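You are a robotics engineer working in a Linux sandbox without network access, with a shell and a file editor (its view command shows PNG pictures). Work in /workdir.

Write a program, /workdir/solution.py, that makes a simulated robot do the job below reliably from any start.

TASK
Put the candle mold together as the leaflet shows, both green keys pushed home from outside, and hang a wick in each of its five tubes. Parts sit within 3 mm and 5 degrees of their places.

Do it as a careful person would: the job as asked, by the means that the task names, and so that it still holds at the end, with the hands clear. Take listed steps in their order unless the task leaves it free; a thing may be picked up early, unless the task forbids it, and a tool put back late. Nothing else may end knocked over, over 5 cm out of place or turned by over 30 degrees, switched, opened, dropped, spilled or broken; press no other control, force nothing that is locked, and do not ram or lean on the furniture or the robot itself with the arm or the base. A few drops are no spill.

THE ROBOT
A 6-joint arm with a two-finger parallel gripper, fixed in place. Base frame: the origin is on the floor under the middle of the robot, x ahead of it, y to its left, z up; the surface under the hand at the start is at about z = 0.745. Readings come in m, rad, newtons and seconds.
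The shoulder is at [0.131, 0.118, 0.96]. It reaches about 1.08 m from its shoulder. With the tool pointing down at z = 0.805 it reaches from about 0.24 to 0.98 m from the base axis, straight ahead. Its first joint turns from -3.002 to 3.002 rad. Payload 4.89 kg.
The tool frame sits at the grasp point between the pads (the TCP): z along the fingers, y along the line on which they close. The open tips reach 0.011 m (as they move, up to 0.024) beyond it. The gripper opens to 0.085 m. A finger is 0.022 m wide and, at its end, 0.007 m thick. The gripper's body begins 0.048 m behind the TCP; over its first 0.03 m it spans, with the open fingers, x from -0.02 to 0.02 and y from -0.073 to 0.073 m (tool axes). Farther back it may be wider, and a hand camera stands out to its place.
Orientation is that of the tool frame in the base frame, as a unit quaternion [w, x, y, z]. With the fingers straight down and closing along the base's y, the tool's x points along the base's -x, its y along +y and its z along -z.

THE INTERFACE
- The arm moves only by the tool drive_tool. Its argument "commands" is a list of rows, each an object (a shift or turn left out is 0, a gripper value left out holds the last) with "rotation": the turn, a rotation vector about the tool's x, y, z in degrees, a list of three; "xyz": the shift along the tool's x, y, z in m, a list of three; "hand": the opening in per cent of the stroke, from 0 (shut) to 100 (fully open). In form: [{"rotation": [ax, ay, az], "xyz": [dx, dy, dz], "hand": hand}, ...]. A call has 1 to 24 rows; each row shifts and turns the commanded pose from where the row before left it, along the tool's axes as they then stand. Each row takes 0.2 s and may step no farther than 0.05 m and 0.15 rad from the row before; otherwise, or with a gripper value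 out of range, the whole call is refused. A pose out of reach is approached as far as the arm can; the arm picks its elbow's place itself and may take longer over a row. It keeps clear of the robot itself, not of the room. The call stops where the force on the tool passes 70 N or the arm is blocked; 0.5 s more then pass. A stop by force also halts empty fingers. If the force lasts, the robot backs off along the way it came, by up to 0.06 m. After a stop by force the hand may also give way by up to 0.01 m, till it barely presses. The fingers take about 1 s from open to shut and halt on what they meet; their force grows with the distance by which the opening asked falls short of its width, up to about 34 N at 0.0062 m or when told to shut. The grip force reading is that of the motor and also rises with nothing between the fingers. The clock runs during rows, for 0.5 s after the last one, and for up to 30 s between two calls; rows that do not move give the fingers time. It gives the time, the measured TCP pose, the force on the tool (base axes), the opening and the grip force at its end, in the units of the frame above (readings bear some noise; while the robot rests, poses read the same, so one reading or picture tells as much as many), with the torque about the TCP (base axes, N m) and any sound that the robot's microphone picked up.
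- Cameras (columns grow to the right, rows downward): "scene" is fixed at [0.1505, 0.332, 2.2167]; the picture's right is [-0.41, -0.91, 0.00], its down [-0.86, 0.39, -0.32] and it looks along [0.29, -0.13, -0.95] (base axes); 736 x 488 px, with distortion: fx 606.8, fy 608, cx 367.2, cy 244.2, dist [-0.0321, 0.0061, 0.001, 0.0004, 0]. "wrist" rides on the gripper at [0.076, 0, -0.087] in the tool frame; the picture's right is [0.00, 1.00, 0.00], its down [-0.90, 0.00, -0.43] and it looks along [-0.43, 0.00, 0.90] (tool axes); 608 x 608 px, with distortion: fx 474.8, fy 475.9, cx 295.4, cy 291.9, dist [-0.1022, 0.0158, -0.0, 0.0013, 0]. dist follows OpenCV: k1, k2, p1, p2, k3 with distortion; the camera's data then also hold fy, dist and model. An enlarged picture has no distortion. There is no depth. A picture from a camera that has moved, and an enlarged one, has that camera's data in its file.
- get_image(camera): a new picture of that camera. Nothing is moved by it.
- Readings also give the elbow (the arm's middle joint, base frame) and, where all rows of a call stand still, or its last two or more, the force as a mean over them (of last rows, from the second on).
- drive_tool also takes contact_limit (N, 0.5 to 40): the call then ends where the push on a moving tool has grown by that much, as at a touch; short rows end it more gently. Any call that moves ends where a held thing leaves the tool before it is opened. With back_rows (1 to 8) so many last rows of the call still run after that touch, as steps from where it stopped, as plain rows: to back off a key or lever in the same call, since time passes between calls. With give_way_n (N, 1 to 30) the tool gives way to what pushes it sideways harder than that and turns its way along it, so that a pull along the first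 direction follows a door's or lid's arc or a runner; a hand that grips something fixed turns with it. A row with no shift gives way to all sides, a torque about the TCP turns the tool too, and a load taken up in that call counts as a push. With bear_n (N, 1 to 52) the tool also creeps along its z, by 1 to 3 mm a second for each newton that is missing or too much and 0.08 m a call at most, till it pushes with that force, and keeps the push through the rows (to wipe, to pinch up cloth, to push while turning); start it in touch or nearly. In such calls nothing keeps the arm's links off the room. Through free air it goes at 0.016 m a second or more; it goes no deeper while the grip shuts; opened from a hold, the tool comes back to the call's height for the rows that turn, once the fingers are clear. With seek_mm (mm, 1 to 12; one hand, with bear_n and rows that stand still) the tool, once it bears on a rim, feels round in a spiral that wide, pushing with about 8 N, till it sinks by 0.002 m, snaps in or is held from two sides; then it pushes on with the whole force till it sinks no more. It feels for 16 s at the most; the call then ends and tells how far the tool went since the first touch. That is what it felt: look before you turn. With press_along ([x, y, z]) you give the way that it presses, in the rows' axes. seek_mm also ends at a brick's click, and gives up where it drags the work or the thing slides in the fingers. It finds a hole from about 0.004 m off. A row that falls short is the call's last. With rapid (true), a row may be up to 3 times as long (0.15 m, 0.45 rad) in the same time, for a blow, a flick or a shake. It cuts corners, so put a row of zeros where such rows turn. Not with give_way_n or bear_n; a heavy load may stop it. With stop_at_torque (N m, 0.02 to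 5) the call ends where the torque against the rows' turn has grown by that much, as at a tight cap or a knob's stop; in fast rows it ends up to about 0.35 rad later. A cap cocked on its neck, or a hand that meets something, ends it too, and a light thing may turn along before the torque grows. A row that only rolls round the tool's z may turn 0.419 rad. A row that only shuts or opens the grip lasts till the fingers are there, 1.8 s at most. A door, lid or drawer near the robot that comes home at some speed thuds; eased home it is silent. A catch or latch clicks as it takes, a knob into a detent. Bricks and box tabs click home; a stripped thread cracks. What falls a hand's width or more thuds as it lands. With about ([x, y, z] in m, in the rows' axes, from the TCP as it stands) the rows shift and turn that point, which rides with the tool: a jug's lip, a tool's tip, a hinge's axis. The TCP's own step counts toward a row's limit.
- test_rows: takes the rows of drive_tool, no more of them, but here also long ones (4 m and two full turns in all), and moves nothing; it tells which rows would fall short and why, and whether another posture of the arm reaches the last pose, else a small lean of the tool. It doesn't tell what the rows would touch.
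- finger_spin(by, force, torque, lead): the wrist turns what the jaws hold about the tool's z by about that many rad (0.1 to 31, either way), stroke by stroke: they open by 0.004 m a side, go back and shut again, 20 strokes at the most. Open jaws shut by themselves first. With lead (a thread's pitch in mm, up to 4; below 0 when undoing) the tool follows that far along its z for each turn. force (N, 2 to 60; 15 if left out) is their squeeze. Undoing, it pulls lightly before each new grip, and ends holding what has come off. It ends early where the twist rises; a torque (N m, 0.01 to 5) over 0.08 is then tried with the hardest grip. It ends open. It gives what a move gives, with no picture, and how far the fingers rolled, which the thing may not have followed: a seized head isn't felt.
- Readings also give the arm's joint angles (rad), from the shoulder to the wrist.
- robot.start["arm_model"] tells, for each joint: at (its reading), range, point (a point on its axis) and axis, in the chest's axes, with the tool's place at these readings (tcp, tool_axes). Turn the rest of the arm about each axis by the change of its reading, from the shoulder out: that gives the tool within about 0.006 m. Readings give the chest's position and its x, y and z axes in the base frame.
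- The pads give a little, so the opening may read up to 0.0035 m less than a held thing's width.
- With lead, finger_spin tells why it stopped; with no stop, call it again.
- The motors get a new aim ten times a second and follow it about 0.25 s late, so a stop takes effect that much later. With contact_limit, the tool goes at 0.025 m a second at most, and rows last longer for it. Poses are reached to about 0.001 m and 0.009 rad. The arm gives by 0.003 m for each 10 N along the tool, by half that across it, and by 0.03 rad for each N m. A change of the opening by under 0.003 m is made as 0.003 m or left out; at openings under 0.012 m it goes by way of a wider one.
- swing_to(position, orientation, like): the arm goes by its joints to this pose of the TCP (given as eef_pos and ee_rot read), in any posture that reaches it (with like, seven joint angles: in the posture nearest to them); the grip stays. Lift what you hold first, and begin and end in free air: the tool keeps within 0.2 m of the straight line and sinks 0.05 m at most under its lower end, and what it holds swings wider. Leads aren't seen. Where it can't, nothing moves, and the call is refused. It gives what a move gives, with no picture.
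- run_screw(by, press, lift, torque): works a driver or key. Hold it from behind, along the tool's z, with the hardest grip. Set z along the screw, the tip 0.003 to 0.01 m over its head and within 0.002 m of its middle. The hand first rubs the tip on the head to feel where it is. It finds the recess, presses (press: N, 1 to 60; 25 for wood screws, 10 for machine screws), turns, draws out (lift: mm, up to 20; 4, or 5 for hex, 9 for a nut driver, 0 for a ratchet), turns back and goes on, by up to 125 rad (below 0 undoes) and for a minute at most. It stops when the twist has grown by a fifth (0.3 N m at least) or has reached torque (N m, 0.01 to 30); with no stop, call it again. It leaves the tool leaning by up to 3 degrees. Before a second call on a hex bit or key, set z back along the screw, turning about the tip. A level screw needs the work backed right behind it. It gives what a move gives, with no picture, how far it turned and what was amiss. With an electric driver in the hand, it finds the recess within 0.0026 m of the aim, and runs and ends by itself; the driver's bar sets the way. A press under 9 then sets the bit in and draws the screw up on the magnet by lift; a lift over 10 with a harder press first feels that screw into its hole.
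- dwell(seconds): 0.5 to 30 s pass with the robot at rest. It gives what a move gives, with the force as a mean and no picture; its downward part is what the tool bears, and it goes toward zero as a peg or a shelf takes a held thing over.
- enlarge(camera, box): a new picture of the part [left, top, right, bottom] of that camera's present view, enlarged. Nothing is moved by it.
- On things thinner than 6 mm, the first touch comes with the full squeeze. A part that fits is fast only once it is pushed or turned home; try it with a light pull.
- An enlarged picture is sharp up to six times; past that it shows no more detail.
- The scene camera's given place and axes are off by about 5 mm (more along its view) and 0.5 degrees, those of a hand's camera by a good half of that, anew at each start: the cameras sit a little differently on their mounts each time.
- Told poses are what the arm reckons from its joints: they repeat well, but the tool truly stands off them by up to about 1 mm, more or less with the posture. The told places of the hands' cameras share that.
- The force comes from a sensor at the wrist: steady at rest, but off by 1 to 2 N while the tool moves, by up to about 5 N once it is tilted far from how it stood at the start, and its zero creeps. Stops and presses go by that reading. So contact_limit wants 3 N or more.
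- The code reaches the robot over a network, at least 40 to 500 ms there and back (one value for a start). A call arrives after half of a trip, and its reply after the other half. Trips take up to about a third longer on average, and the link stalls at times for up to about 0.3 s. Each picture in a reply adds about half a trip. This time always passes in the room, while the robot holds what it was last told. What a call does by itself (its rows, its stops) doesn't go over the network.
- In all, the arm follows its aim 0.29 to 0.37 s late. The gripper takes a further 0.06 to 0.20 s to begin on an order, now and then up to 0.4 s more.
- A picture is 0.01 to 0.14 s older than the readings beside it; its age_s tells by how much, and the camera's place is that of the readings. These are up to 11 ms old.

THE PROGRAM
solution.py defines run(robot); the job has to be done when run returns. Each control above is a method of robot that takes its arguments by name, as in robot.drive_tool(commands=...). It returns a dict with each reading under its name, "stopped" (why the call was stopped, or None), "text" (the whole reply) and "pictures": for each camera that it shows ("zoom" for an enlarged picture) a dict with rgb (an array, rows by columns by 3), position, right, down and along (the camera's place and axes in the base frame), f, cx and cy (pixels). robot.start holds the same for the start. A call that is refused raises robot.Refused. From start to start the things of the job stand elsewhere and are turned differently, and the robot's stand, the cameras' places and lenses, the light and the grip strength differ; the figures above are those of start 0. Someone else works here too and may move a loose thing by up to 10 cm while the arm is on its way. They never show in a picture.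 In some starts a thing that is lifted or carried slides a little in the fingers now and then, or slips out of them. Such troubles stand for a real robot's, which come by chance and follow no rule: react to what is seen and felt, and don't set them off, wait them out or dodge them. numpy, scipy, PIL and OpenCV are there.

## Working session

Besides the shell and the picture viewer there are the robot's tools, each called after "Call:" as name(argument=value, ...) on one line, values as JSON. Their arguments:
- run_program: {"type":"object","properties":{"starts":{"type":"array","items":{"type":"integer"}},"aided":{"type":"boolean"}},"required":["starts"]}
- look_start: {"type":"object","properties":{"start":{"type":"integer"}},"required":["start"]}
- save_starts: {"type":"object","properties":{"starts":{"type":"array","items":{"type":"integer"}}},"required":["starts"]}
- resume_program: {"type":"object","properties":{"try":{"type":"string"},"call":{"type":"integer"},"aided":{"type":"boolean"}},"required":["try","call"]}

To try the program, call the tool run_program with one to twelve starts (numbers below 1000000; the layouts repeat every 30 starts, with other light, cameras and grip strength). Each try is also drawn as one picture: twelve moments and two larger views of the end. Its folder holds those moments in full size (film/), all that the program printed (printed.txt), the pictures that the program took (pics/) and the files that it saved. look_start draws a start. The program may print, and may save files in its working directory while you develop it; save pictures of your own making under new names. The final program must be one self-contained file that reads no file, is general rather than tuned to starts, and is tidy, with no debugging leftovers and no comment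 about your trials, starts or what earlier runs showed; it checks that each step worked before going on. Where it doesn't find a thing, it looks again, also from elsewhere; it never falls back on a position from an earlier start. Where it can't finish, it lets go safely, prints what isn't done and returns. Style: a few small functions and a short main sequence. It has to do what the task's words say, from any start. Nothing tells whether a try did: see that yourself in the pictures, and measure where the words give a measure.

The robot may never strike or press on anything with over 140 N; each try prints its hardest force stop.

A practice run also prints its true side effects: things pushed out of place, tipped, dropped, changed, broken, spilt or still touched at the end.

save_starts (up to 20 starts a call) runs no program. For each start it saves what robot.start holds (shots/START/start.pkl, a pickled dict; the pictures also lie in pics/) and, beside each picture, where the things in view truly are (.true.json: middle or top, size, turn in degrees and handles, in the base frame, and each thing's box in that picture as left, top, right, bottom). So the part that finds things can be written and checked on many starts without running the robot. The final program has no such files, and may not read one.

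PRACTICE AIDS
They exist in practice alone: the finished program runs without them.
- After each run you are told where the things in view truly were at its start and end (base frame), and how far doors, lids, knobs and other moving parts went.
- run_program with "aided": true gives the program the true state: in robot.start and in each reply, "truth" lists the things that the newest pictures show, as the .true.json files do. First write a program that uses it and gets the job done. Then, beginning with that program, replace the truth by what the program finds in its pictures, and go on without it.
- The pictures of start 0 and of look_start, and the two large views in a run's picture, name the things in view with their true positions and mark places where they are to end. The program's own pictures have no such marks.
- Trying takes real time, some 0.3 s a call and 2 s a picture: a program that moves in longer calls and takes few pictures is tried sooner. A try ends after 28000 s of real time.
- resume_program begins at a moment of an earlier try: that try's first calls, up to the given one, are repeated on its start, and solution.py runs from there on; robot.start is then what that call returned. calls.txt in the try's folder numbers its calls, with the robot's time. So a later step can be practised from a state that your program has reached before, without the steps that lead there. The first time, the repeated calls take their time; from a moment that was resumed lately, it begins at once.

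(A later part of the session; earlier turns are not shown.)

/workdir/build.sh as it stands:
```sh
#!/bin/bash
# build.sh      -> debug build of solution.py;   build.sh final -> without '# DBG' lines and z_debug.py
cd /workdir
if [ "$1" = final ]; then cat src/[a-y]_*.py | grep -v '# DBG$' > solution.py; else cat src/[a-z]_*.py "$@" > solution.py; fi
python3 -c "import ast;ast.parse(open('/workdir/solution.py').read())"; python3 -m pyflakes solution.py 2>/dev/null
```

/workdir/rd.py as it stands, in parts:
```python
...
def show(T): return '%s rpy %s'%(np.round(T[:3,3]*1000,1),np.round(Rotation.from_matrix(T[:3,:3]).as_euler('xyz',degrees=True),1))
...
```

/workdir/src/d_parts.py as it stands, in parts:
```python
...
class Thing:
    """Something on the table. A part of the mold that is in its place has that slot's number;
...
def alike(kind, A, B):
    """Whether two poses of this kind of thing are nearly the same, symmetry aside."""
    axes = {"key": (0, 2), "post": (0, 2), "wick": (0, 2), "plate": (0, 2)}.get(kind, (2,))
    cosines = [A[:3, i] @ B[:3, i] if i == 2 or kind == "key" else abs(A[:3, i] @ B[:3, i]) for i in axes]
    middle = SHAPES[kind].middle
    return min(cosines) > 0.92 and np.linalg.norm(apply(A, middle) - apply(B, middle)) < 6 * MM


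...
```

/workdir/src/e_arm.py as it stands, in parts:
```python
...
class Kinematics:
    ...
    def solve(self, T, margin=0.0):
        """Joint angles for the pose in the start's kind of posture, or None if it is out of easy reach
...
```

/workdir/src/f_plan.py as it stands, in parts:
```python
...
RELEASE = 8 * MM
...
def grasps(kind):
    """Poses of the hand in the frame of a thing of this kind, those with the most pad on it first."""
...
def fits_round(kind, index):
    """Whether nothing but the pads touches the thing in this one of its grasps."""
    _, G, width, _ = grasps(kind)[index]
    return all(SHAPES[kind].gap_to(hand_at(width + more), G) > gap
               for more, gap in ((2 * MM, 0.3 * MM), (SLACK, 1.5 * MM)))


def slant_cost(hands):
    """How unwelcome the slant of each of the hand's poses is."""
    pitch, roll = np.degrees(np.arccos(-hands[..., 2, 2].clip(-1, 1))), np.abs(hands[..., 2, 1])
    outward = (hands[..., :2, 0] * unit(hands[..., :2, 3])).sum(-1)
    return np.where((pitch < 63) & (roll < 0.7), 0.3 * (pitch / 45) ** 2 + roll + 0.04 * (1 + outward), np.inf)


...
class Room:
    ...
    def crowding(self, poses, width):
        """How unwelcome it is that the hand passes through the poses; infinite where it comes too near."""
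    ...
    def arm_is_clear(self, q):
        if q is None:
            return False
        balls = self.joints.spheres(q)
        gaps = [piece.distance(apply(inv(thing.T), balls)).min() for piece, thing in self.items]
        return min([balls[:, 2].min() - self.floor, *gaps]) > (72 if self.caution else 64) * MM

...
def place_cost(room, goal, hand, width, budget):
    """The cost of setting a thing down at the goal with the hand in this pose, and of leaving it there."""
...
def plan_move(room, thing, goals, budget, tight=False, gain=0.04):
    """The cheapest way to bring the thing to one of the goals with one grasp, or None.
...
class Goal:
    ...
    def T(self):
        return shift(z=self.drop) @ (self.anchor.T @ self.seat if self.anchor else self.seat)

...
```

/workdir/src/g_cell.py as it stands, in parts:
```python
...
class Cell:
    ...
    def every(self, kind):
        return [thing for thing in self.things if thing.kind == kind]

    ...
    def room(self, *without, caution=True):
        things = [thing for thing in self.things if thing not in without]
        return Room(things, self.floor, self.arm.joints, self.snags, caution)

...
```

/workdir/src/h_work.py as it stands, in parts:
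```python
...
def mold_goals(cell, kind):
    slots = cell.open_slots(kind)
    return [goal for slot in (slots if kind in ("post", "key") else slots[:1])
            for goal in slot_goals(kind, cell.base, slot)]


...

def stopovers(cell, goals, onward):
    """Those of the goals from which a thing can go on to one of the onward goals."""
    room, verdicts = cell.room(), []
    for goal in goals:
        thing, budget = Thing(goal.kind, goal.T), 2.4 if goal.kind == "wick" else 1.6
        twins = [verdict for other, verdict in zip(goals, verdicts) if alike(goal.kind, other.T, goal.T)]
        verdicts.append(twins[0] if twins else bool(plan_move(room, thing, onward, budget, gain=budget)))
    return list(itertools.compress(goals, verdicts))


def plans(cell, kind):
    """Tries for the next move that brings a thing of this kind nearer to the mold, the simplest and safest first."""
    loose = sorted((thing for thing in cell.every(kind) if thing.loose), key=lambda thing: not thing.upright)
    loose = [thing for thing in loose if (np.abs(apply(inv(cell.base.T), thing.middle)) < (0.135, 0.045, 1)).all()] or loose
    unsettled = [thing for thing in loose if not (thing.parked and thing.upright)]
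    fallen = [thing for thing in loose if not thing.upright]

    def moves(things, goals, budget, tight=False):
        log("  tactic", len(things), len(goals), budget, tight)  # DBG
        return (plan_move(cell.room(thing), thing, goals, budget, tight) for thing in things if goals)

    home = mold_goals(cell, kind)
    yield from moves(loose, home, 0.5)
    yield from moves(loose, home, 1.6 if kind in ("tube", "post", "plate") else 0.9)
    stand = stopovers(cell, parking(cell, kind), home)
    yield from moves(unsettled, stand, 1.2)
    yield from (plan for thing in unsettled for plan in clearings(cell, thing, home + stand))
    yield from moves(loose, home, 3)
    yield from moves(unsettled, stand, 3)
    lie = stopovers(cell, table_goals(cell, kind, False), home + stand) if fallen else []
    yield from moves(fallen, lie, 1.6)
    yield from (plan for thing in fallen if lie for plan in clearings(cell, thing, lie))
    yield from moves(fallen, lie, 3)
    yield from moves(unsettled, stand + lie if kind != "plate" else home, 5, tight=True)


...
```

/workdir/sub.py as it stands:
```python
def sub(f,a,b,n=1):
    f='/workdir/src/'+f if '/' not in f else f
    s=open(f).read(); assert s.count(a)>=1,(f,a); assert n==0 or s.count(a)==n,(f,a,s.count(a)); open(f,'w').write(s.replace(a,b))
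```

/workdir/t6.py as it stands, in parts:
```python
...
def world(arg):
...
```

```bash
cd /workdir && export OMP_NUM_THREADS=1 OPENBLAS_NUM_THREADS=1 && cat > x1.py <<'E'
exec(open('/workdir/t6.py').read().split("if __name__")[0])
cell=world('017_start5:s293'); J=cell.arm.joints
key=[t for t in cell.every('key') if t.loose][0]; room=cell.room(key)
goal=mold_goals(cell,'key')[0]; rows=[]
for i,g in enumerate(grasps('key')):
    hand=goal.T@g.G; s=slant_cost(hand[None])[0]
    if g.cost+s<1.0:
        c=max(room.crowding([hand],g.width),room.crowding([hand],g.width+RELEASE))
        if c<2:
            q=J.solve(hand,-0.3)
            rows.append((g.cost+s+c,g.cost,s,c,place_cost(room,goal,hand,g.width,5),show(g.G),q,room.arm_is_clear(q),fits_round('key',i)))
for r in sorted(rows,key=lambda r:r[0])[:14]: print(np.array(r[:5]),*r[5:])
E
python3 x1.py
```

```text
[0.29 0.28 0.   0.01 0.01] [-13.7   0.   28. ] rpy [180.   0. 180.] [ 0.77  0.36  1.85  2.21  1.57 -0.15] True True
[0.37 0.28 0.08 0.01  inf] [-13.7   0.   28. ] rpy [180.   0.   0.] [0.77 0.36 1.85 2.21 1.57 2.99] True True
[0.38 0.37 0.   0.01 0.01] [-13.7   0.   30. ] rpy [180.   0. 180.] [ 0.77  0.36  1.85  2.21  1.57 -0.15] True True
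[0.39 0.38 0.   0.01 0.01] [-13.7   0.   31.5] rpy [180.   0. 180.] [ 0.77  0.35  1.85  2.21  1.57 -0.15] True True
[0.46 0.37 0.08 0.01  inf] [-13.7   0.   30. ] rpy [180.   0.   0.] [0.77 0.36 1.85 2.21 1.57 2.99] True True
[0.47 0.38 0.08 0.01  inf] [-13.7   0.   31.5] rpy [180.   0.   0.] [0.77 0.35 1.85 2.21 1.57 2.99] True True
[0.5  0.49 0.   0.01 0.01] [-13.7   0.   33. ] rpy [180.   0. 180.] [ 0.77  0.35  1.85  2.2   1.57 -0.15] True True
[0.58 0.49 0.08 0.01  inf] [-13.7   0.   33. ] rpy [180.   0.   0.] [0.77 0.35 1.85 2.2  1.57 2.99] True True
[0.64 0.63 0.   0.01 0.01] [-13.7   0.   34.5] rpy [180.   0. 180.] [ 0.77  0.35  1.85  2.2   1.57 -0.15] True True
[0.71 0.7  0.   0.01 0.01] [-13.7   0.   36. ] rpy [180.   0. 180.] [ 0.77  0.35  1.85  2.19  1.57 -0.15] True True
[0.72 0.63 0.08 0.01  inf] [-13.7   0.   34.5] rpy [180.   0.   0.] [0.77 0.35 1.85 2.2  1.57 2.99] True True
[0.73 0.55 0.03 0.15 0.15] [-19.    0.   30.3] rpy [180.  15. 180.] [ 0.75  0.28  2.07  2.61  1.53 -0.17] True True
[0.75 0.67 0.03 0.05 0.05] [-19.4   0.   31.8] rpy [180.  15. 180.] [ 0.75  0.28  2.07  2.61  1.53 -0.17] True True
[0.79 0.7  0.08 0.01  inf] [-13.7   0.   36. ] rpy [180.   0.   0.] [0.77 0.35 1.85 2.19 1.57 2.99] True True
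```

```bash
cd /workdir && python3 - <<'E'
from sub import sub
s=open('src/h_work.py').read()
a=s.index('def stopovers'); b=s.index('def plans(')
s=s[:a]+'''def stopovers(cell, goals, onward):
    """Those of the goals from which a thing can go on to one of the onward goals, made dearer the harder that is."""
    room, costs = cell.room(), []
    for goal in goals:
        budget = 2.4 if goal.kind == "wick" else 1.6
        twins = [cost for other, cost in zip(goals, costs) if alike(goal.kind, other.T, goal.T)]
        plan = None if twins else plan_move(room, Thing(goal.kind, goal.T), onward, budget, gain=budget)
        costs.append(twins[0] if twins else plan.cost if plan else np.inf)
    for goal, cost in zip(goals, costs):
        goal.cost += 0.7 * (cost - min(costs)) if cost < np.inf else cost
    return [goal for goal in goals if goal.cost < np.inf]


'''+s[b:]
open('src/h_work.py','w').write(s)
E
export OMP_NUM_THREADS=1 OPENBLAS_NUM_THREADS=1
N=3 python3 t6.py 017_start5:s293
(timeout 3000 python3 t6.py 0 1 2 3 4 5 6 7 8 9 10 11 12 13 14 > v/o1.txt 2>&1 &  timeout 3000 python3 t6.py 15 16 17 18 19 20 21 22 23 24 25 26 27 28 29 > v/o2.txt 2>&1; wait) >/dev/null 2>&1 &
sleep 1; ./build.sh; ls v/world*
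```

```text
017_start5:s293 44s: key>stand 0.1 (41s), key 0.4, tube 0.1
v/world0.pkl
v/world1.pkl
v/world11.pkl
v/world12.pkl
v/world13.pkl
v/world19.pkl
v/world2.pkl
v/world20.pkl
v/world25.pkl
v/world27.pkl
v/world28.pkl
v/world3.pkl
v/world4.pkl
v/world5.pkl
v/world8.pkl
```

Call:
run_program(starts=[10,11,12,13,19,20,25,27,28,5,8,18])

```text
start 10: the program ran to its end; ended at 988 s after 317 calls; force stops 0; side effects: none; picture: runs/018_start10/film.png
truly, at the start (base frame, m): soapstone mold base middle [0.684, 0.137, 0.754], turned 138.0 degrees; rubber tip cup middle [0.656, 0.543, 0.765], turned -18.0 degrees; tin candle tube middle [0.77, 0.42, 0.814], turned -96.0 degrees; waxed wick middle [0.769, -0.055, 0.82], turned 5.0 degrees; rubber tip cup middle [0.583, 0.472, 0.765], turned 87.0 degrees; tin candle tube middle [0.704, 0.368, 0.81], turned 123.0 degrees; waxed wick middle [0.773, -0.105, 0.82], turned 5.0 degrees; rubber tip cup middle [0.512, 0.541, 0.753], turned 27.0 degrees; tin candle tube middle [0.72, 0.549, 0.81], turned -75.0 degrees; waxed wick middle [0.778, -0.155, 0.82], turned 5.0 degrees; rubber tip cup middle [0.627, 0.46, 0.765], turned -62.0 degrees; tin candle tube middle [0.625, 0.372, 0.81], turned -149.0 degrees; waxed wick middle [0.782, -0.205, 0.82], turned 5.0 degrees; rubber tip cup middle [0.719, 0.427, 0.765], turned 146.0 degrees; tin candle tube middle [0.77, 0.37, 0.814], turned -90.0 degrees; waxed wick middle [0.786, -0.254, 0.82], turned 5.0 degrees
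truly, at the end (base frame, m): soapstone mold base middle [0.684, 0.137, 0.754], turned 138.0 degrees; rubber tip cup middle [0.711, 0.112, 0.763], turned -48.0 degrees; tin candle tube middle [0.77, 0.42, 0.814], turned -96.0 degrees; waxed wick middle [0.769, -0.055, 0.82], turned 5.0 degrees; rubber tip cup middle [0.657, 0.161, 0.763], turned 28.0 degrees; tin candle tube middle [0.704, 0.368, 0.81], turned 123.0 degrees; waxed wick middle [0.773, -0.105, 0.82], turned 5.0 degrees; rubber tip cup middle [0.738, 0.088, 0.763], turned -32.0 degrees; tin candle tube middle [0.72, 0.549, 0.81], turned -74.0 degrees; waxed wick middle [0.778, -0.155, 0.82], turned 5.0 degrees; rubber tip cup middle [0.685, 0.137, 0.763], turned -120.0 degrees; tin candle tube middle [0.625, 0.372, 0.81], turned -149.0 degrees; waxed wick middle [0.782, -0.205, 0.82], turned 5.0 degrees; rubber tip cup middle [0.63, 0.185, 0.766], turned -176.0 degrees; tin candle tube middle [0.77, 0.37, 0.814], turned -90.0 degrees; waxed wick middle [0.786, -0.254, 0.82], turned 5.0 degrees
Setback: the hand was stopped: stopped in row 7: the held thing left the tool; the commanded pose is now the measured one.
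Setback: no key can be taken.
Setback: no key can be taken.
Setback: no key can be taken.
Setback: no key can be taken.
Setback: no key can be taken.
Setback: no key can be taken.
Setback: no key can be taken.
Setback: no key can be taken.
Setback: no key can be taken.
Giving up: no key can be taken.
Not in place: 1 x key, 5 x tube, 5 x wick

start 11: the program ran to its end; ended at 1126 s after 519 calls; force stops 0; side effects: none; picture: runs/018_start11/film.png
truly, at the start (base frame, m): soapstone mold base middle [0.579, -0.169, 0.754], turned 169.0 degrees; rubber tip cup middle [0.579, 0.106, 0.765], turned 46.0 degrees; tin candle tube middle [0.722, 0.219, 0.814], turned -92.0 degrees; waxed wick middle [0.688, -0.368, 0.82], turned 13.0 degrees; rubber tip cup middle [0.627, 0.065, 0.765], turned 93.0 degrees; tin candle tube middle [0.655, 0.004, 0.81], turned 117.0 degrees; waxed wick middle [0.7, -0.417, 0.82], turned 13.0 degrees; rubber tip cup middle [0.505, 0.102, 0.757], turned -92.0 degrees; tin candle tube middle [0.676, 0.168, 0.81], turned 168.0 degrees; waxed wick middle [0.712, -0.466, 0.82], turned 13.0 degrees; rubber tip cup middle [0.507, 0.16, 0.753], turned -5.0 degrees; tin candle tube middle [0.72, 0.07, 0.814], turned -90.0 degrees; waxed wick middle [0.723, -0.514, 0.82], turned 13.0 degrees; rubber tip cup middle [0.569, -0.006, 0.765], turned -46.0 degrees; tin candle tube middle [0.72, 0.02, 0.814], turned -90.0 degrees; waxed wick middle [0.735, -0.563, 0.82], turned 13.0 degrees
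truly, at the end (base frame, m): soapstone mold base middle [0.579, -0.169, 0.754], turned 169.0 degrees; tin candle tube middle [0.579, -0.169, 0.812], turned -123.0 degrees; waxed wick middle [0.543, -0.163, 0.83], turned -101.0 degrees; tin candle tube middle [0.509, -0.155, 0.812], turned 102.0 degrees; waxed wick middle [0.614, -0.175, 0.83], turned -101.0 degrees; tin candle tube middle [0.651, -0.184, 0.812], turned 146.0 degrees; waxed wick middle [0.65, -0.185, 0.83], turned -100.0 degrees; tin candle tube middle [0.544, -0.163, 0.812], turned -154.0 degrees; waxed wick middle [0.579, -0.169, 0.83], turned -101.0 degrees; tin candle tube middle [0.615, -0.176, 0.812], turned -96.0 degrees; waxed wick middle [0.509, -0.154, 0.83], turned -101.0 degrees; walnut post middle [0.474, -0.149, 0.814], turned -11.0 degrees; green wooden key middle [0.472, -0.148, 0.863], turned 169.0 degrees; walnut post middle [0.686, -0.19, 0.814], turned -11.0 degrees; green wooden key middle [0.687, -0.19, 0.863], turned -11.0 degrees; oak top plank middle [0.58, -0.169, 0.848], turned -11.0 degrees
The mold is together and all five wicks hang in it.

start 12: the program ran to its end; ended at 1249 s after 574 calls; force stops 0; side effects: none; picture: runs/018_start12/film.png
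truly, at the start (base frame, m): soapstone mold base middle [0.614, -0.138, 0.754], turned -6.0 degrees; rubber tip cup middle [0.53, 0.101, 0.765], turned 116.0 degrees; tin candle tube middle [0.72, 0.22, 0.814], turned -90.0 degrees; waxed wick middle [0.702, -0.369, 0.82], turned 7.0 degrees; rubber tip cup middle [0.594, 0.145, 0.765], turned -1.0 degrees; tin candle tube middle [0.674, -0.001, 0.81], turned 32.0 degrees; waxed wick middle [0.708, -0.419, 0.82], turned 7.0 degrees; rubber tip cup middle [0.49, 0.174, 0.753], turned 5.0 degrees; tin candle tube middle [0.622, 0.014, 0.81], turned -155.0 degrees; waxed wick middle [0.715, -0.468, 0.82], turned 7.0 degrees; rubber tip cup middle [0.617, 0.096, 0.765], turned -53.0 degrees; tin candle tube middle [0.694, 0.06, 0.769], turned -94.0 degrees; waxed wick middle [0.721, -0.518, 0.82], turned 7.0 degrees; rubber tip cup middle [0.51, 0.039, 0.758], turned -52.0 degrees; tin candle tube middle [0.57, -0.011, 0.81], turned 41.0 degrees; waxed wick middle [0.728, -0.568, 0.82], turned 7.0 degrees
truly, at the end (base frame, m): soapstone mold base middle [0.614, -0.138, 0.754], turned -6.0 degrees; tin candle tube middle [0.615, -0.139, 0.812], turned -118.0 degrees; waxed wick middle [0.685, -0.145, 0.83], turned -96.0 degrees; rubber tip cup middle [0.578, -0.135, 0.763], turned -78.0 degrees; tin candle tube middle [0.579, -0.135, 0.812], turned 17.0 degrees; waxed wick middle [0.577, -0.135, 0.83], turned -96.0 degrees; rubber tip cup middle [0.686, -0.146, 0.763], turned 23.0 degrees; tin candle tube middle [0.686, -0.146, 0.812], turned -163.0 degrees; waxed wick middle [0.541, -0.132, 0.83], turned -96.0 degrees; tin candle tube middle [0.543, -0.132, 0.812], turned -178.0 degrees; waxed wick middle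 [0.614, -0.138, 0.83], turned -96.0 degrees; tin candle tube middle [0.651, -0.143, 0.812], turned 32.0 degrees; waxed wick middle [0.649, -0.142, 0.83], turned -96.0 degrees; walnut post middle [0.721, -0.149, 0.814], turned 174.0 degrees; green wooden key middle [0.723, -0.15, 0.863], turned -6.0 degrees; walnut post middle [0.506, -0.128, 0.814], turned -6.0 degrees
Setback: the fingers did not close on the key.
Setback: the fingers did not close on the key.
The mold is together and all five wicks hang in it.

start 13: the program ran to its end; ended at 1040 s after 402 calls; force stops 0; side effects: none; picture: runs/018_start13/film.png
truly, at the start (base frame, m): soapstone mold base middle [0.65, -0.184, 0.754], turned -4.0 degrees; rubber tip cup middle [0.498, 0.284, 0.753], turned -135.0 degrees; tin candle tube middle [0.696, 0.295, 0.769], turned 89.0 degrees; waxed wick middle [0.729, -0.32, 0.82], turned -2.0 degrees; rubber tip cup middle [0.611, 0.205, 0.765], turned -53.0 degrees; tin candle tube middle [0.67, 0.214, 0.81], turned 11.0 degrees; waxed wick middle [0.726, -0.37, 0.82], turned -2.0 degrees; rubber tip cup middle [0.506, 0.226, 0.753], turned -94.0 degrees; tin candle tube middle [0.72, 0.22, 0.814], turned -90.0 degrees; waxed wick middle [0.724, -0.42, 0.82], turned -2.0 degrees; rubber tip cup middle [0.463, 0.226, 0.753], turned -122.0 degrees; tin candle tube middle [0.545, 0.126, 0.81], turned 84.0 degrees; waxed wick middle [0.722, -0.47, 0.82], turned -2.0 degrees; rubber tip cup middle [0.647, 0.105, 0.765], turned 20.0 degrees; tin candle tube middle [0.601, 0.156, 0.81], turned 34.0 degrees; waxed wick middle [0.72, -0.52, 0.82], turned -2.0 degrees
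truly, at the end (base frame, m): soapstone mold base middle [0.65, -0.184, 0.754], turned -4.0 degrees; rubber tip cup middle [0.687, -0.187, 0.763], turned 163.0 degrees; tin candle tube middle [0.696, 0.295, 0.769], turned 89.0 degrees; waxed wick middle [0.728, -0.32, 0.82], turned -2.0 degrees; rubber tip cup middle [0.723, -0.19, 0.763], turned -175.0 degrees; tin candle tube middle [0.723, 0.318, 0.814], turned 29.0 degrees; waxed wick middle [0.726, -0.37, 0.82], turned -2.0 degrees; rubber tip cup middle [0.578, -0.18, 0.763], turned -161.0 degrees; tin candle tube middle [0.72, 0.22, 0.814], turned -90.0 degrees; waxed wick middle [0.724, -0.42, 0.82], turned -2.0 degrees; rubber tip cup middle [0.651, -0.184, 0.763], turned -163.0 degrees; tin candle tube middle [0.545, 0.126, 0.81], turned 84.0 degrees; waxed wick middle [0.722, -0.47, 0.82], turned -2.0 degrees; rubber tip cup middle [0.615, -0.182, 0.763], turned 10.0 degrees; tin candle tube middle [0.603, 0.158, 0.81], turned 33.0 degrees; waxed wick middle [0.72, -0.519, 0.82], turned -2.0 degrees
Setback: the fingers did not close on the cup.
Setback: the hand was stopped: stopped in row 7: the held thing left the tool; the commanded pose is now the measured one.
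Setback: the hand was stopped: stopped in row 6: the held thing left the tool; the commanded pose is now the measured one.
Setback: the fingers met something on their way to the key.
Setback: the fingers met something on their way to the key.
Setback: the hand was stopped: stopped in row 14: the held thing left the tool; the commanded pose is now the measured one.
Setback: no key can be taken.
Setback: no key can be taken.
Setback: no key can be taken.
Setback: no key can be taken.
Giving up: no key can be taken.
Not in place: 1 x key, 5 x tube, 5 x wick

start 19: the program ran to its end; ended at 1327 s after 568 calls; force stops 0; side effects: none; picture: runs/018_start19/film.png
truly, at the start (base frame, m): soapstone mold base middle [0.717, 0.006, 0.754], turned -25.0 degrees; rubber tip cup middle [0.714, 0.273, 0.765], turned -144.0 degrees; tin candle tube middle [0.777, 0.317, 0.81], turned 180.0 degrees; waxed wick middle [0.82, -0.211, 0.82], turned -3.0 degrees; rubber tip cup middle [0.74, 0.37, 0.765], turned -90.0 degrees; tin candle tube middle [0.82, 0.37, 0.814], turned -90.0 degrees; waxed wick middle [0.817, -0.261, 0.82], turned -3.0 degrees; rubber tip cup middle [0.583, 0.27, 0.753], turned 17.0 degrees; tin candle tube middle [0.657, 0.25, 0.81], turned -66.0 degrees; waxed wick middle [0.814, -0.311, 0.82], turned -3.0 degrees; rubber tip cup middle [0.605, 0.315, 0.753], turned 12.0 degrees; tin candle tube middle [0.82, 0.27, 0.814], turned -90.0 degrees; waxed wick middle [0.811, -0.361, 0.82], turned -3.0 degrees; rubber tip cup middle [0.762, 0.224, 0.765], turned 166.0 degrees; tin candle tube middle [0.82, 0.22, 0.814], turned -90.0 degrees; waxed wick middle [0.809, -0.411, 0.82], turned -3.0 degrees
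truly, at the end (base frame, m): soapstone mold base middle [0.717, 0.006, 0.754], turned -25.0 degrees; tin candle tube middle [0.717, 0.006, 0.812], turned 178.0 degrees; waxed wick middle [0.653, 0.037, 0.83], turned 65.0 degrees; tin candle tube middle [0.751, -0.009, 0.812], turned -107.0 degrees; waxed wick middle [0.782, -0.025, 0.83], turned 65.0 degrees; tin candle tube middle [0.653, 0.037, 0.812], turned -78.0 degrees; waxed wick middle [0.75, -0.009, 0.83], turned 65.0 degrees; tin candle tube middle [0.686, 0.021, 0.812], turned -143.0 degrees; waxed wick middle [0.686, 0.021, 0.83], turned 65.0 degrees; tin candle tube middle [0.783, -0.024, 0.812], turned -108.0 degrees; waxed wick middle [0.717, 0.005, 0.83], turned 65.0 degrees; walnut post middle [0.62, 0.053, 0.814], turned 155.0 degrees; green wooden key middle [0.817, -0.041, 0.863], turned -25.0 degrees; walnut post middle [0.815, -0.04, 0.814], turned -25.0 degrees; green wooden key middle [0.618, 0.053, 0.863], turned 155.0 degrees; oak top plank middle [0.717, 0.006, 0.848], turned -25.0 degrees
Setback: the cup has slid in the fingers.
The mold is together and all five wicks hang in it.

start 20: the program ran to its end; ended at 1273 s after 491 calls; force stops 0; side effects: none; picture: runs/018_start20/film.png
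truly, at the start (base frame, m): soapstone mold base middle [0.696, 0.152, 0.754], turned -41.0 degrees; rubber tip cup middle [0.75, 0.412, 0.765], turned -176.0 degrees; tin candle tube middle [0.82, 0.57, 0.814], turned -90.0 degrees; waxed wick middle [0.862, -0.061, 0.82], turned -6.0 degrees; rubber tip cup middle [0.753, 0.479, 0.765], turned 25.0 degrees; tin candle tube middle [0.82, 0.52, 0.814], turned -90.0 degrees; waxed wick middle [0.857, -0.111, 0.82], turned -6.0 degrees; rubber tip cup middle [0.666, 0.512, 0.765], turned -8.0 degrees; tin candle tube middle [0.82, 0.47, 0.814], turned -90.0 degrees; waxed wick middle [0.851, -0.16, 0.82], turned -6.0 degrees; rubber tip cup middle [0.605, 0.504, 0.753], turned -164.0 degrees; tin candle tube middle [0.82, 0.42, 0.814], turned -90.0 degrees; waxed wick middle [0.846, -0.21, 0.82], turned -6.0 degrees; rubber tip cup middle [0.627, 0.37, 0.765], turned 94.0 degrees; tin candle tube middle [0.82, 0.37, 0.814], turned -90.0 degrees; waxed wick middle [0.84, -0.26, 0.82], turned -6.0 degrees
truly, at the end (base frame, m): soapstone mold base middle [0.696, 0.152, 0.754], turned -41.0 degrees; tin candle tube middle [0.642, 0.2, 0.812], turned -123.0 degrees; waxed wick middle [0.725, 0.129, 0.83], turned 49.0 degrees; tin candle tube middle [0.67, 0.176, 0.812], turned 24.0 degrees; waxed wick middle [0.642, 0.199, 0.83], turned 49.0 degrees; tin candle tube middle [0.696, 0.152, 0.812], turned -180.0 degrees; waxed wick middle [0.67, 0.176, 0.83], turned 49.0 degrees; tin candle tube middle [0.724, 0.128, 0.812], turned 175.0 degrees; waxed wick middle [0.751, 0.105, 0.83], turned 49.0 degrees; tin candle tube middle [0.75, 0.104, 0.812], turned -168.0 degrees; waxed wick middle [0.697, 0.152, 0.83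], turned 49.0 degrees; walnut post middle [0.777, 0.081, 0.814], turned -41.0 degrees; green wooden key middle [0.613, 0.223, 0.863], turned 139.0 degrees; walnut post middle [0.614, 0.223, 0.814], turned -41.0 degrees; green wooden key middle [0.779, 0.081, 0.863], turned -41.0 degrees; oak top plank middle [0.696, 0.152, 0.848], turned -41.0 degrees
The mold is together and all five wicks hang in it.

start 25: the program ran to its end; ended at 1324 s after 539 calls; force stops 0; side effects: none; picture: runs/018_start25/film.png
truly, at the start (base frame, m): soapstone mold base middle [0.653, 0.099, 0.754], turned -135.0 degrees; rubber tip cup middle [0.64, 0.52, 0.765], turned -90.0 degrees; tin candle tube middle [0.465, 0.472, 0.757], turned -75.0 degrees; waxed wick middle [0.739, -0.128, 0.82], turned -6.0 degrees; rubber tip cup middle [0.628, 0.476, 0.765], turned -173.0 degrees; tin candle tube middle [0.679, 0.471, 0.81], turned -48.0 degrees; waxed wick middle [0.734, -0.177, 0.82], turned -6.0 degrees; rubber tip cup middle [0.504, 0.411, 0.753], turned 3.0 degrees; tin candle tube middle [0.693, 0.422, 0.769], turned -100.0 degrees; waxed wick middle [0.728, -0.227, 0.82], turned -6.0 degrees; rubber tip cup middle [0.627, 0.362, 0.765], turned -66.0 degrees; tin candle tube middle [0.576, 0.338, 0.81], turned 166.0 degrees; waxed wick middle [0.723, -0.277, 0.82], turned -6.0 degrees; rubber tip cup middle [0.671, 0.294, 0.765], turned -44.0 degrees; tin candle tube middle [0.588, 0.533, 0.81], turned 144.0 degrees; waxed wick middle [0.718, -0.327, 0.82], turned -6.0 degrees
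truly, at the end (base frame, m): soapstone mold base middle [0.653, 0.099, 0.754], turned -135.0 degrees; rubber tip cup middle [0.678, 0.124, 0.763], turned -55.0 degrees; tin candle tube middle [0.703, 0.149, 0.812], turned -111.0 degrees; waxed wick middle [0.602, 0.048, 0.83], turned -45.0 degrees; rubber tip cup middle [0.703, 0.149, 0.763], turned 32.0 degrees; tin candle tube middle [0.654, 0.1, 0.812], turned -29.0 degrees; waxed wick middle [0.677, 0.125, 0.83], turned -45.0 degrees; rubber tip cup middle [0.603, 0.048, 0.763], turned -5.0 degrees; tin candle tube middle [0.678, 0.125, 0.812], turned -98.0 degrees; waxed wick middle [0.653, 0.099, 0.83], turned -45.0 degrees; rubber tip cup middle [0.628, 0.073, 0.763], turned -50.0 degrees; tin candle tube middle [0.603, 0.047, 0.812], turned 154.0 degrees; waxed wick middle [0.702, 0.15, 0.83], turned -45.0 degrees; rubber tip cup middle [0.654, 0.099, 0.763], turned -28.0 degrees; tin candle tube middle [0.628, 0.073, 0.812], turned 128.0 degrees; waxed wick middle [0.627, 0.073, 0.83], turned -45.0 degrees
Setback: the hand was stopped: stopped in row 7: the held thing left the tool; the commanded pose is now the measured one.
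Setback: the hand was stopped: stopped in row 7: the held thing left the tool; the commanded pose is now the measured one.
The mold is together and all five wicks hang in it.

start 27: the program ran to its end; ended at 1253 s after 550 calls; force stops 0; side effects: none; picture: runs/018_start27/film.png
truly, at the start (base frame, m): soapstone mold base middle [0.438, 0.439, 0.754], turned 15.0 degrees; rubber tip cup middle [0.243, 0.75, 0.765], turned 69.0 degrees; tin candle tube middle [0.402, 0.635, 0.81], turned 107.0 degrees; waxed wick middle [0.71, 0.361, 0.82], turned 53.0 degrees; rubber tip cup middle [0.133, 0.591, 0.753], turned -103.0 degrees; tin candle tube middle [0.33, 0.625, 0.81], turned 73.0 degrees; waxed wick middle [0.75, 0.331, 0.82], turned 53.0 degrees; rubber tip cup middle [0.25, 0.658, 0.765], turned 82.0 degrees; tin candle tube middle [0.354, 0.735, 0.814], turned -45.0 degrees; waxed wick middle [0.79, 0.301, 0.82], turned 53.0 degrees; rubber tip cup middle [0.246, 0.542, 0.757], turned -47.0 degrees; tin candle tube middle [0.389, 0.7, 0.814], turned -45.0 degrees; waxed wick middle [0.83, 0.271, 0.82], turned 53.0 degrees; rubber tip cup middle [0.283, 0.508, 0.759], turned -91.0 degrees; tin candle tube middle [0.354, 0.562, 0.81], turned -69.0 degrees; waxed wick middle [0.87, 0.241, 0.82], turned 53.0 degrees
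truly, at the end (base frame, m): soapstone mold base middle [0.438, 0.439, 0.754], turned 15.0 degrees; tin candle tube middle [0.472, 0.448, 0.812], turned 113.0 degrees; waxed wick middle [0.473, 0.448, 0.83], turned 105.0 degrees; tin candle tube middle [0.438, 0.439, 0.812], turned 52.0 degrees; waxed wick middle [0.403, 0.43, 0.83], turned 105.0 degrees; tin candle tube middle [0.507, 0.457, 0.812], turned -67.0 degrees; waxed wick middle [0.507, 0.458, 0.83], turned 105.0 degrees; tin candle tube middle [0.404, 0.43, 0.812], turned -112.0 degrees; waxed wick middle [0.437, 0.44, 0.83], turned 105.0 degrees; tin candle tube middle [0.369, 0.421, 0.812], turned -68.0 degrees; waxed wick middle [0.369, 0.422, 0.83], turned 105.0 degrees; walnut post middle [0.334, 0.412, 0.814], turned 15.0 degrees; green wooden key middle [0.544, 0.467, 0.863], turned 15.0 degrees; walnut post middle [0.543, 0.467, 0.814], turned 15.0 degrees; green wooden key middle [0.332, 0.411, 0.863], turned -165.0 degrees; oak top plank middle [0.438, 0.439, 0.848], turned 15.0 degrees
Setback: the hand was stopped: stopped in row 5: the held thing left the tool; the commanded pose is now the measured one.
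Setback: the hand was stopped: stopped in row 7: the held thing left the tool; the commanded pose is now the measured one.
The mold is together and all five wicks hang in it.

start 28: the program ran to its end; ended at 965 s after 494 calls; force stops 0; side effects: none; picture: runs/018_start28/film.png
truly, at the start (base frame, m): soapstone mold base middle [0.627, 0.066, 0.754], turned -112.0 degrees; rubber tip cup middle [0.658, 0.384, 0.765], turned 72.0 degrees; tin candle tube middle [0.72, 0.47, 0.814], turned -90.0 degrees; waxed wick middle [0.717, -0.141, 0.82], turned 1.0 degrees; rubber tip cup middle [0.555, 0.381, 0.765], turned -164.0 degrees; tin candle tube middle [0.72, 0.42, 0.814], turned -90.0 degrees; waxed wick middle [0.718, -0.191, 0.82], turned 1.0 degrees; rubber tip cup middle [0.606, 0.359, 0.765], turned 114.0 degrees; tin candle tube middle [0.699, 0.313, 0.769], turned -94.0 degrees; waxed wick middle [0.719, -0.241, 0.82], turned 1.0 degrees; rubber tip cup middle [0.56, 0.334, 0.765], turned 83.0 degrees; tin candle tube middle [0.595, 0.243, 0.81], turned 3.0 degrees; waxed wick middle [0.719, -0.291, 0.82], turned 1.0 degrees; rubber tip cup middle [0.568, 0.287, 0.765], turned 145.0 degrees; tin candle tube middle [0.72, 0.37, 0.814], turned -82.0 degrees; waxed wick middle [0.72, -0.341, 0.82], turned 1.0 degrees
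truly, at the end (base frame, m): soapstone mold base middle [0.627, 0.066, 0.754], turned -112.0 degrees; tin candle tube middle [0.643, 0.1, 0.812], turned -120.0 degrees; waxed wick middle [0.63, 0.065, 0.83], turned -22.0 degrees; tin candle tube middle [0.615, 0.033, 0.812], turned -90.0 degrees; waxed wick middle [0.657, 0.132, 0.83], turned -22.0 degrees; tin candle tube middle [0.602, 0.0, 0.812], turned -104.0 degrees; waxed wick middle [0.601, -0.001, 0.83], turned -22.0 degrees; tin candle tube middle [0.656, 0.133, 0.812], turned 14.0 degrees; waxed wick middle [0.643, 0.098, 0.83], turned -22.0 degrees; tin candle tube middle [0.629, 0.066, 0.812], turned -101.0 degrees; waxed wick middle [0.615, 0.033, 0.83], turned -22.0 degrees; walnut post middle [0.668, 0.166, 0.814], turned -112.0 degrees; green wooden key middle [0.586, -0.035, 0.863], turned -112.0 degrees; walnut post middle [0.587, -0.033, 0.814], turned -112.0 degrees; green wooden key middle [0.668, 0.168, 0.863], turned 68.0 degrees; oak top plank middle [0.628, 0.066, 0.848], turned 68.0 degrees
The mold is together and all five wicks hang in it.

start 5: the program ran to its end; ended at 1086 s after 478 calls; force stops 0; side effects: none; picture: runs/018_start5/film.png
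truly, at the start (base frame, m): soapstone mold base middle [0.448, 0.589, 0.754], turned 53.0 degrees; rubber tip cup middle [0.078, 0.722, 0.753], turned -34.0 degrees; tin candle tube middle [0.154, 0.908, 0.81], turned -94.0 degrees; waxed wick middle [0.678, 0.521, 0.82], turned 40.0 degrees; rubber tip cup middle [0.13, 0.776, 0.765], turned 146.0 degrees; tin candle tube middle [0.215, 0.867, 0.81], turned -105.0 degrees; waxed wick middle [0.71, 0.483, 0.82], turned 40.0 degrees; rubber tip cup middle [0.138, 0.715, 0.753], turned -141.0 degrees; tin candle tube middle [0.227, 0.691, 0.81], turned 12.0 degrees; waxed wick middle [0.743, 0.445, 0.82], turned 40.0 degrees; rubber tip cup middle [0.229, 0.776, 0.765], turned -5.0 degrees; tin candle tube middle [0.262, 0.839, 0.81], turned -133.0 degrees; waxed wick middle [0.775, 0.407, 0.82], turned 40.0 degrees; rubber tip cup middle [0.297, 0.779, 0.765], turned 134.0 degrees; tin candle tube middle [0.354, 0.806, 0.814], turned -45.0 degrees; waxed wick middle [0.807, 0.368, 0.82], turned 40.0 degrees
truly, at the end (base frame, m): soapstone mold base middle [0.448, 0.589, 0.754], turned 53.0 degrees; tin candle tube middle [0.47, 0.618, 0.812], turned -126.0 degrees; waxed wick middle [0.404, 0.533, 0.83], turned -37.0 degrees; tin candle tube middle [0.426, 0.56, 0.812], turned -60.0 degrees; waxed wick middle [0.425, 0.561, 0.83], turned -37.0 degrees; tin candle tube middle [0.405, 0.533, 0.812], turned -15.0 degrees; waxed wick middle [0.492, 0.648, 0.83], turned -37.0 degrees; tin candle tube middle [0.449, 0.589, 0.812], turned -135.0 degrees; waxed wick middle [0.469, 0.619, 0.83], turned -37.0 degrees; tin candle tube middle [0.492, 0.648, 0.812], turned -61.0 degrees; waxed wick middle [0.448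, 0.59, 0.83], turned -37.0 degrees; walnut post middle [0.513, 0.675, 0.814], turned -127.0 degrees; green wooden key middle [0.515, 0.677, 0.863], turned 53.0 degrees; walnut post middle [0.383, 0.503, 0.814], turned 53.0 degrees; green wooden key middle [0.382, 0.502, 0.863], turned -127.0 degrees; oak top plank middle [0.448, 0.589, 0.848], turned 53.0 degrees
The mold is together and all five wicks hang in it.

start 8: the program ran to its end; ended at 1368 s after 676 calls; force stops 0; side effects: none; picture: runs/018_start8/film.png
truly, at the start (base frame, m): soapstone mold base middle [0.488, 0.49, 0.754], turned 85.0 degrees; rubber tip cup middle [0.167, 0.686, 0.757], turned 130.0 degrees; tin candle tube middle [0.195, 0.809, 0.81], turned 27.0 degrees; waxed wick middle [0.717, 0.446, 0.82], turned 46.0 degrees; rubber tip cup middle [0.233, 0.756, 0.765], turned 113.0 degrees; tin candle tube middle [0.31, 0.764, 0.81], turned 47.0 degrees; waxed wick middle [0.753, 0.411, 0.82], turned 46.0 degrees; rubber tip cup middle [0.256, 0.803, 0.765], turned -148.0 degrees; tin candle tube middle [0.354, 0.806, 0.814], turned -45.0 degrees; waxed wick middle [0.789, 0.377, 0.82], turned 46.0 degrees; rubber tip cup middle [0.211, 0.587, 0.753], turned -147.0 degrees; tin candle tube middle [0.368, 0.689, 0.81], turned -100.0 degrees; waxed wick middle [0.825, 0.342, 0.82], turned 46.0 degrees; rubber tip cup middle [0.346, 0.641, 0.765], turned 82.0 degrees; tin candle tube middle [0.424, 0.735, 0.814], turned -45.0 degrees; waxed wick middle [0.861, 0.307, 0.82], turned 46.0 degrees
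truly, at the end (base frame, m): soapstone mold base middle [0.488, 0.49, 0.754], turned 84.0 degrees; tin candle tube middle [0.486, 0.456, 0.812], turned 1.0 degrees; waxed wick middle [0.497, 0.562, 0.83], turned -6.0 degrees; tin candle tube middle [0.49, 0.491, 0.812], turned 35.0 degrees; waxed wick middle [0.483, 0.418, 0.83], turned -6.0 degrees; tin candle tube middle [0.493, 0.527, 0.812], turned -55.0 degrees; waxed wick middle [0.49, 0.49, 0.83], turned -6.0 degrees; tin candle tube middle [0.483, 0.42, 0.812], turned -116.0 degrees; waxed wick middle [0.486, 0.454, 0.83], turned -6.0 degrees; tin candle tube middle [0.496, 0.563, 0.812], turned -57.0 degrees; waxed wick middle [0.494, 0.527, 0.83], turned -5.0 degrees; walnut post middle [0.478, 0.383, 0.814], turned 84.0 degrees; green wooden key middle [0.499, 0.6, 0.863], turned 84.0 degrees; walnut post middle [0.499, 0.598, 0.814], turned 85.0 degrees; green wooden key middle [0.478, 0.382, 0.863], turned -96.0 degrees; oak top plank middle [0.489, 0.491, 0.848], turned 85.0 degrees
Setback: the hand was stopped: stopped in row 6: the held thing left the tool; the commanded pose is now the measured one.
Setback: the fingers did not close on the cup.
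Setback: a cup is not where it was.
Setback: the fingers did not close on the cup.
Setback: the cup does not go in.
The mold is together and all five wicks hang in it.

start 18: the program ran to its end; ended at 1137 s after 541 calls; force stops 0; side effects: none; picture: runs/018_start18/film.png
truly, at the start (base frame, m): soapstone mold base middle [0.669, 0.066, 0.754], turned -78.0 degrees; rubber tip cup middle [0.557, 0.462, 0.753], turned 105.0 degrees; tin candle tube middle [0.77, 0.47, 0.814], turned -90.0 degrees; waxed wick middle [0.795, -0.166, 0.82], turned -7.0 degrees; rubber tip cup middle [0.696, 0.446, 0.765], turned -86.0 degrees; tin candle tube middle [0.637, 0.483, 0.81], turned -137.0 degrees; waxed wick middle [0.789, -0.216, 0.82], turned -7.0 degrees; rubber tip cup middle [0.69, 0.37, 0.765], turned -90.0 degrees; tin candle tube middle [0.593, 0.242, 0.81], turned -22.0 degrees; waxed wick middle [0.783, -0.266, 0.82], turned -7.0 degrees; rubber tip cup middle [0.646, 0.361, 0.765], turned -66.0 degrees; tin candle tube middle [0.77, 0.32, 0.814], turned -90.0 degrees; waxed wick middle [0.778, -0.315, 0.82], turned -7.0 degrees; rubber tip cup middle [0.713, 0.312, 0.765], turned -106.0 degrees; tin candle tube middle [0.719, 0.262, 0.81], turned 40.0 degrees; waxed wick middle [0.772, -0.365, 0.82], turned -7.0 degrees
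truly, at the end (base frame, m): soapstone mold base middle [0.669, 0.066, 0.754], turned -78.0 degrees; tin candle tube middle [0.669, 0.065, 0.812], turned -160.0 degrees; waxed wick middle [0.685, -0.004, 0.83], turned 12.0 degrees; rubber tip cup middle [0.684, -0.005, 0.763], turned -111.0 degrees; tin candle tube middle [0.684, -0.005, 0.812], turned 136.0 degrees; waxed wick middle [0.67, 0.066, 0.83], turned 12.0 degrees; tin candle tube middle [0.661, 0.101, 0.812], turned -94.0 degrees; waxed wick middle [0.655, 0.136, 0.83], turned 12.0 degrees; tin candle tube middle [0.677, 0.031, 0.812], turned -161.0 degrees; waxed wick middle [0.678, 0.031, 0.83], turned 12.0 degrees; tin candle tube middle [0.654, 0.136, 0.812], turned -25.0 degrees; waxed wick middle [0.661, 0.101, 0.83], turned 12.0 degrees; walnut post middle [0.691, -0.04, 0.814], turned -79.0 degrees; green wooden key middle [0.646, 0.173, 0.863], turned 102.0 degrees; walnut post middle [0.646, 0.171, 0.814], turned -78.0 degrees; green wooden key middle [0.692, -0.042, 0.863], turned -79.0 degrees
The mold is together and all five wicks hang in it.
```

```bash
cd /workdir; cp -r src v/src_018; export OMP_NUM_THREADS=1 OPENBLAS_NUM_THREADS=1; cat v/o1.txt v/o2.txt | cut -c1-200 | tail -8; for s in 10 13; do echo == $s; awk '/^plan plate/{c=1} c' runs/018_start$s/log.txt | grep -v "^    \|tactic\|anchor\|inspect" | head -$([ $s = 10 ] && echo 28 || echo 62) | cut -c1-140; done
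```

```text
Traceback (most recent call last):
  File "/workdir/t6.py", line 18, in <module>
    cell=world(arg); t00=time.time(); out=[]
  File "/workdir/t6.py", line 10, in world
    W=[Thing(k,T,Shape([c*1000],spacing=8) if c is not None else None) for k,T,c in load(f'v/world{arg}.pkl')]; J=Kinematics(load(f'shots/{arg}/start.pkl'))
                                                                                    ~~~~^^^^^^^^^^^^^^^^^^^^^
  File "<string>", line 5, in load
FileNotFoundError: [Errno 2] No such file or directory: 'v/world15.pkl'
== 10
plan plate [698, -162, 772] tilt 0 slot None cost 1.25 tip [  0.   -1.2 -10.6] slant 12 way 2 [855s #188]
  track plate [ 0.6 -0.2  0. ] 0.0 deg, score 1.34
  track plate [ 0.3 -0.   0. ] 0.0 deg, score 1.32
  gripped 56.9 of 57.2, off -0.3 0.1
  held plate [-0.   0.6  0. ] [ 0.7  0.3 -0.1] score 1.22
  held plate [0.1 0.9 0.1] [ 0.4  0.4 -0.3] score 1.21
  held plate [0.  0.7 0. ] [ 1.2  0.4 -0.2] score 1.17
  held plate [0.  0.4 0. ] [-0.1  0.2  0.1] score 1.17
  home: short by 0.4 F [0.4 0.5 0.2] stopped
  track plate [ 0.6 -0.2  0. ] 0.3 deg, score 1.31
  set down plate [684, 137, 848] tilt 0 slot None [-0.6 -0.3 90. ] 0.3 deg [934s #211]
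plan key [532, 480, 755] tilt 0 slot None cost 0.37 tip [-13.7   0.    3.5] slant 0 way 1 [947s #216]
  track key [0.7 0.5 0. ] 0.4 deg, score 1.41
  track key [-0.1  0.2  0. ] 0.3 deg, score 1.42
  gripped 14.0 of 14.0, off -0.6 -0.2
  held key [0.1 0.4 0. ] [0.  0.2 0. ] score 1.42
  held key [0.2 0.4 0. ] [-0.   0.2 -0. ] score 1.43
  held key [0.2 0.4 0.1] [-0.   0.2  0. ] score 1.40
  touch 0.2
  home: short by -2.7 F [1.1 0.5 0.4] 
  track key [ 1. -1.  0.] 0.1 deg, score 1.37
  set down key [766, 63, 863] tilt 0 slot None [-115.4    0.1   90. ] 0.1 deg [1008s #235]
plan key [598, -202, 767] tilt 0 slot None cost 0.43 tip [-13.7   0.    3.5] slant 0 way 1 [1013s #235]
  track key [0.6 0.3 0. ] 0.4 deg, score 1.40
  track key [-0.1  0.4  0. ] 0.1 deg, score 1.42
  gripped 14.0 of 14.0, off -0.0 -0.9
  held key [0.4 0.4 0.1] [0.  0.8 0. ] score 1.43
TROUBLE the hand was stopped: stopped in row 7: the held thing left the tool; the commanded pose is now the measured one [1040s #245]
== 13
plan plate [645, -417, 771] tilt 0 slot None cost 1.30 tip [  0.   -1.2 -10.6] slant 12 way 2 [1002s #259]
  track plate [0.3 0.3 0. ] 0.0 deg, score 1.26
  track plate [-0. -0.  0.] 0.0 deg, score 1.19
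  gripped 56.9 of 57.2, off -0.7 0.8
  held plate [-0.1  0.2 -0.1] [ 1.5 -0.   0.2] score 1.05
  held plate [-0.2  0.1 -0.1] [0.7 0.2 0.1] score 1.14
  held plate [-0.   0.3 -0. ] [ 1.5 -0.2  0.2] score 1.15
  held plate [-0.   0.3 -0. ] [ 1.4 -0.1  0.2] score 1.14
  home: short by 0.6 F [ 0.4 -1.2  1.2] stopped
  track plate [ 0.3 -0.5  0. ] 0.0 deg, score 1.42
  set down plate [651, -185, 848] tilt 0 slot None [ 0.3 -0.5 90. ] 0.0 deg [1093s #283]
plan key [588, -363, 767] tilt 0 slot None cost 0.30 tip [-13.7   0.    3.5] slant 0 way 1 [1117s #288]
  track key [0. 0. 0.] 0.6 deg, score 1.42
  track key [0.4 0.1 0. ] 0.0 deg, score 1.41
TROUBLE the fingers met something on their way to the key [1139s #295]
search [ 0.6 -0.4  0.8] {'key': 1} [1144s #296]
  doubt wick 0.78 [1166s #304]
  found key [588, -363, 767] tilt 0 slot None [1169s #304]
plan key [588, -363, 767] tilt 0 slot None cost 0.35 tip [-13.7   0.    3.5] slant 0 way 1 [1175s #304]
  track key [ 0.1 -0.3  0. ] 0.1 deg, score 1.38
  track key [0.2 0.  0. ] 0.0 deg, score 1.38
TROUBLE the fingers met something on their way to the key [1200s #311]
search [ 0.6 -0.4  0.8] {'key': 1} [1205s #312]
  found key [588, -363, 767] tilt 2 slot None [1231s #320]
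plan key [588, -363, 767] tilt 2 slot None cost 0.55 tip [-13.7   0.    8.5] slant 0 way 1 [1251s #320]
  track key [ 0.6 -0.2  0. ] 0.1 deg, score 1.38
  track key [-0.1 -0.1  0. ] 0.2 deg, score 1.39
  gripped 14.0 of 14.0, off 1.0 0.8
  held key [0.3 0.2 0.1] [-0.   0.5 -0. ] score 1.43
  held key [0.3 0.2 0.1] [0.  0.3 0. ] score 1.43
  held key [0.3 0.2 0.2] [-0.  -0.1 -0. ] score 1.38
  touch 0.4
  home: short by -2.5 F [1.3 0.9 0.7] 
  track key [ 3.3 -0.7  0. ] 0.4 deg, score 1.37
  set down key [763, -192, 863] tilt 0 slot None [117.3  -0.4  90. ] 0.4 deg [1344s #339]
plan key [524, 185, 767] tilt 0 slot None cost 0.65 tip [-6.2 -0.  11.5] slant 0 way 1 [1367s #339]
  track key [ 0.1 -0.1  0. ] 0.2 deg, score 1.40
  track key [ 0.1 -0.3  0. ] 0.4 deg, score 1.34
  gripped 12.8 of 12.4, off 0.1 0.3
  held key [-0.1  0.2  0.1] [ 0.  -1.7 -0. ] score 1.44
  held key [-0.2  0.2  0.1] [ 0.  -2.3 -0. ] score 1.29
  held key [-0.1  0.3  0.1] [ 0.  -2.5 -0. ] score 1.28
  home: short by -0.0 F [-0.3  0.2  0.4] stopped
  track key [-0.3 -0.2  0. ] 0.5 deg, score 1.41
  set down key [397, -300, 755] tilt 0 slot None [-248.5 -137.5  -18. ] 0.5 deg [1451s #359]
plan key [397, -300, 755] tilt 0 slot None cost 0.31 tip [-13.7   0.    3.5] slant 0 way 1 [1455s #360]
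  track key [-0.   0.1  0. ] 0.3 deg, score 1.41
  track key [0.1 0.  0. ] 0.3 deg, score 1.26
  gripped 14.0 of 14.0, off -0.1 0.4
TROUBLE the hand was stopped: stopped in row 14: the held thing left the tool; the commanded pose is now the measured one [1479s #368]
search [ 0.4 -0.3  0.8] {'key': 1} [1481s #369]
  found key [337, -330, 751] tilt 150 slot None [1506s #377]
TROUBLE no key can be taken [1537s #377]
search [ 0.3 -0.3  0.8] {'key': 1} [1537s #377]
  found key [337, -330, 751] tilt 149 slot None [1586s #385]
TROUBLE no key can be taken [1621s #385]
search [ 0.3 -0.3  0.8] {'key': 1} [1621s #385]
  found key [337, -330, 751] tilt 149 slot None [1672s #394]
TROUBLE no key can be taken [1709s #394]
search [ 0.3 -0.3  0.8] {'key': 1} [1709s #394]
  found key [337, -330, 751] tilt 149 slot None [1759s #402]
TROUBLE no key can be taken [1797s #402]
```

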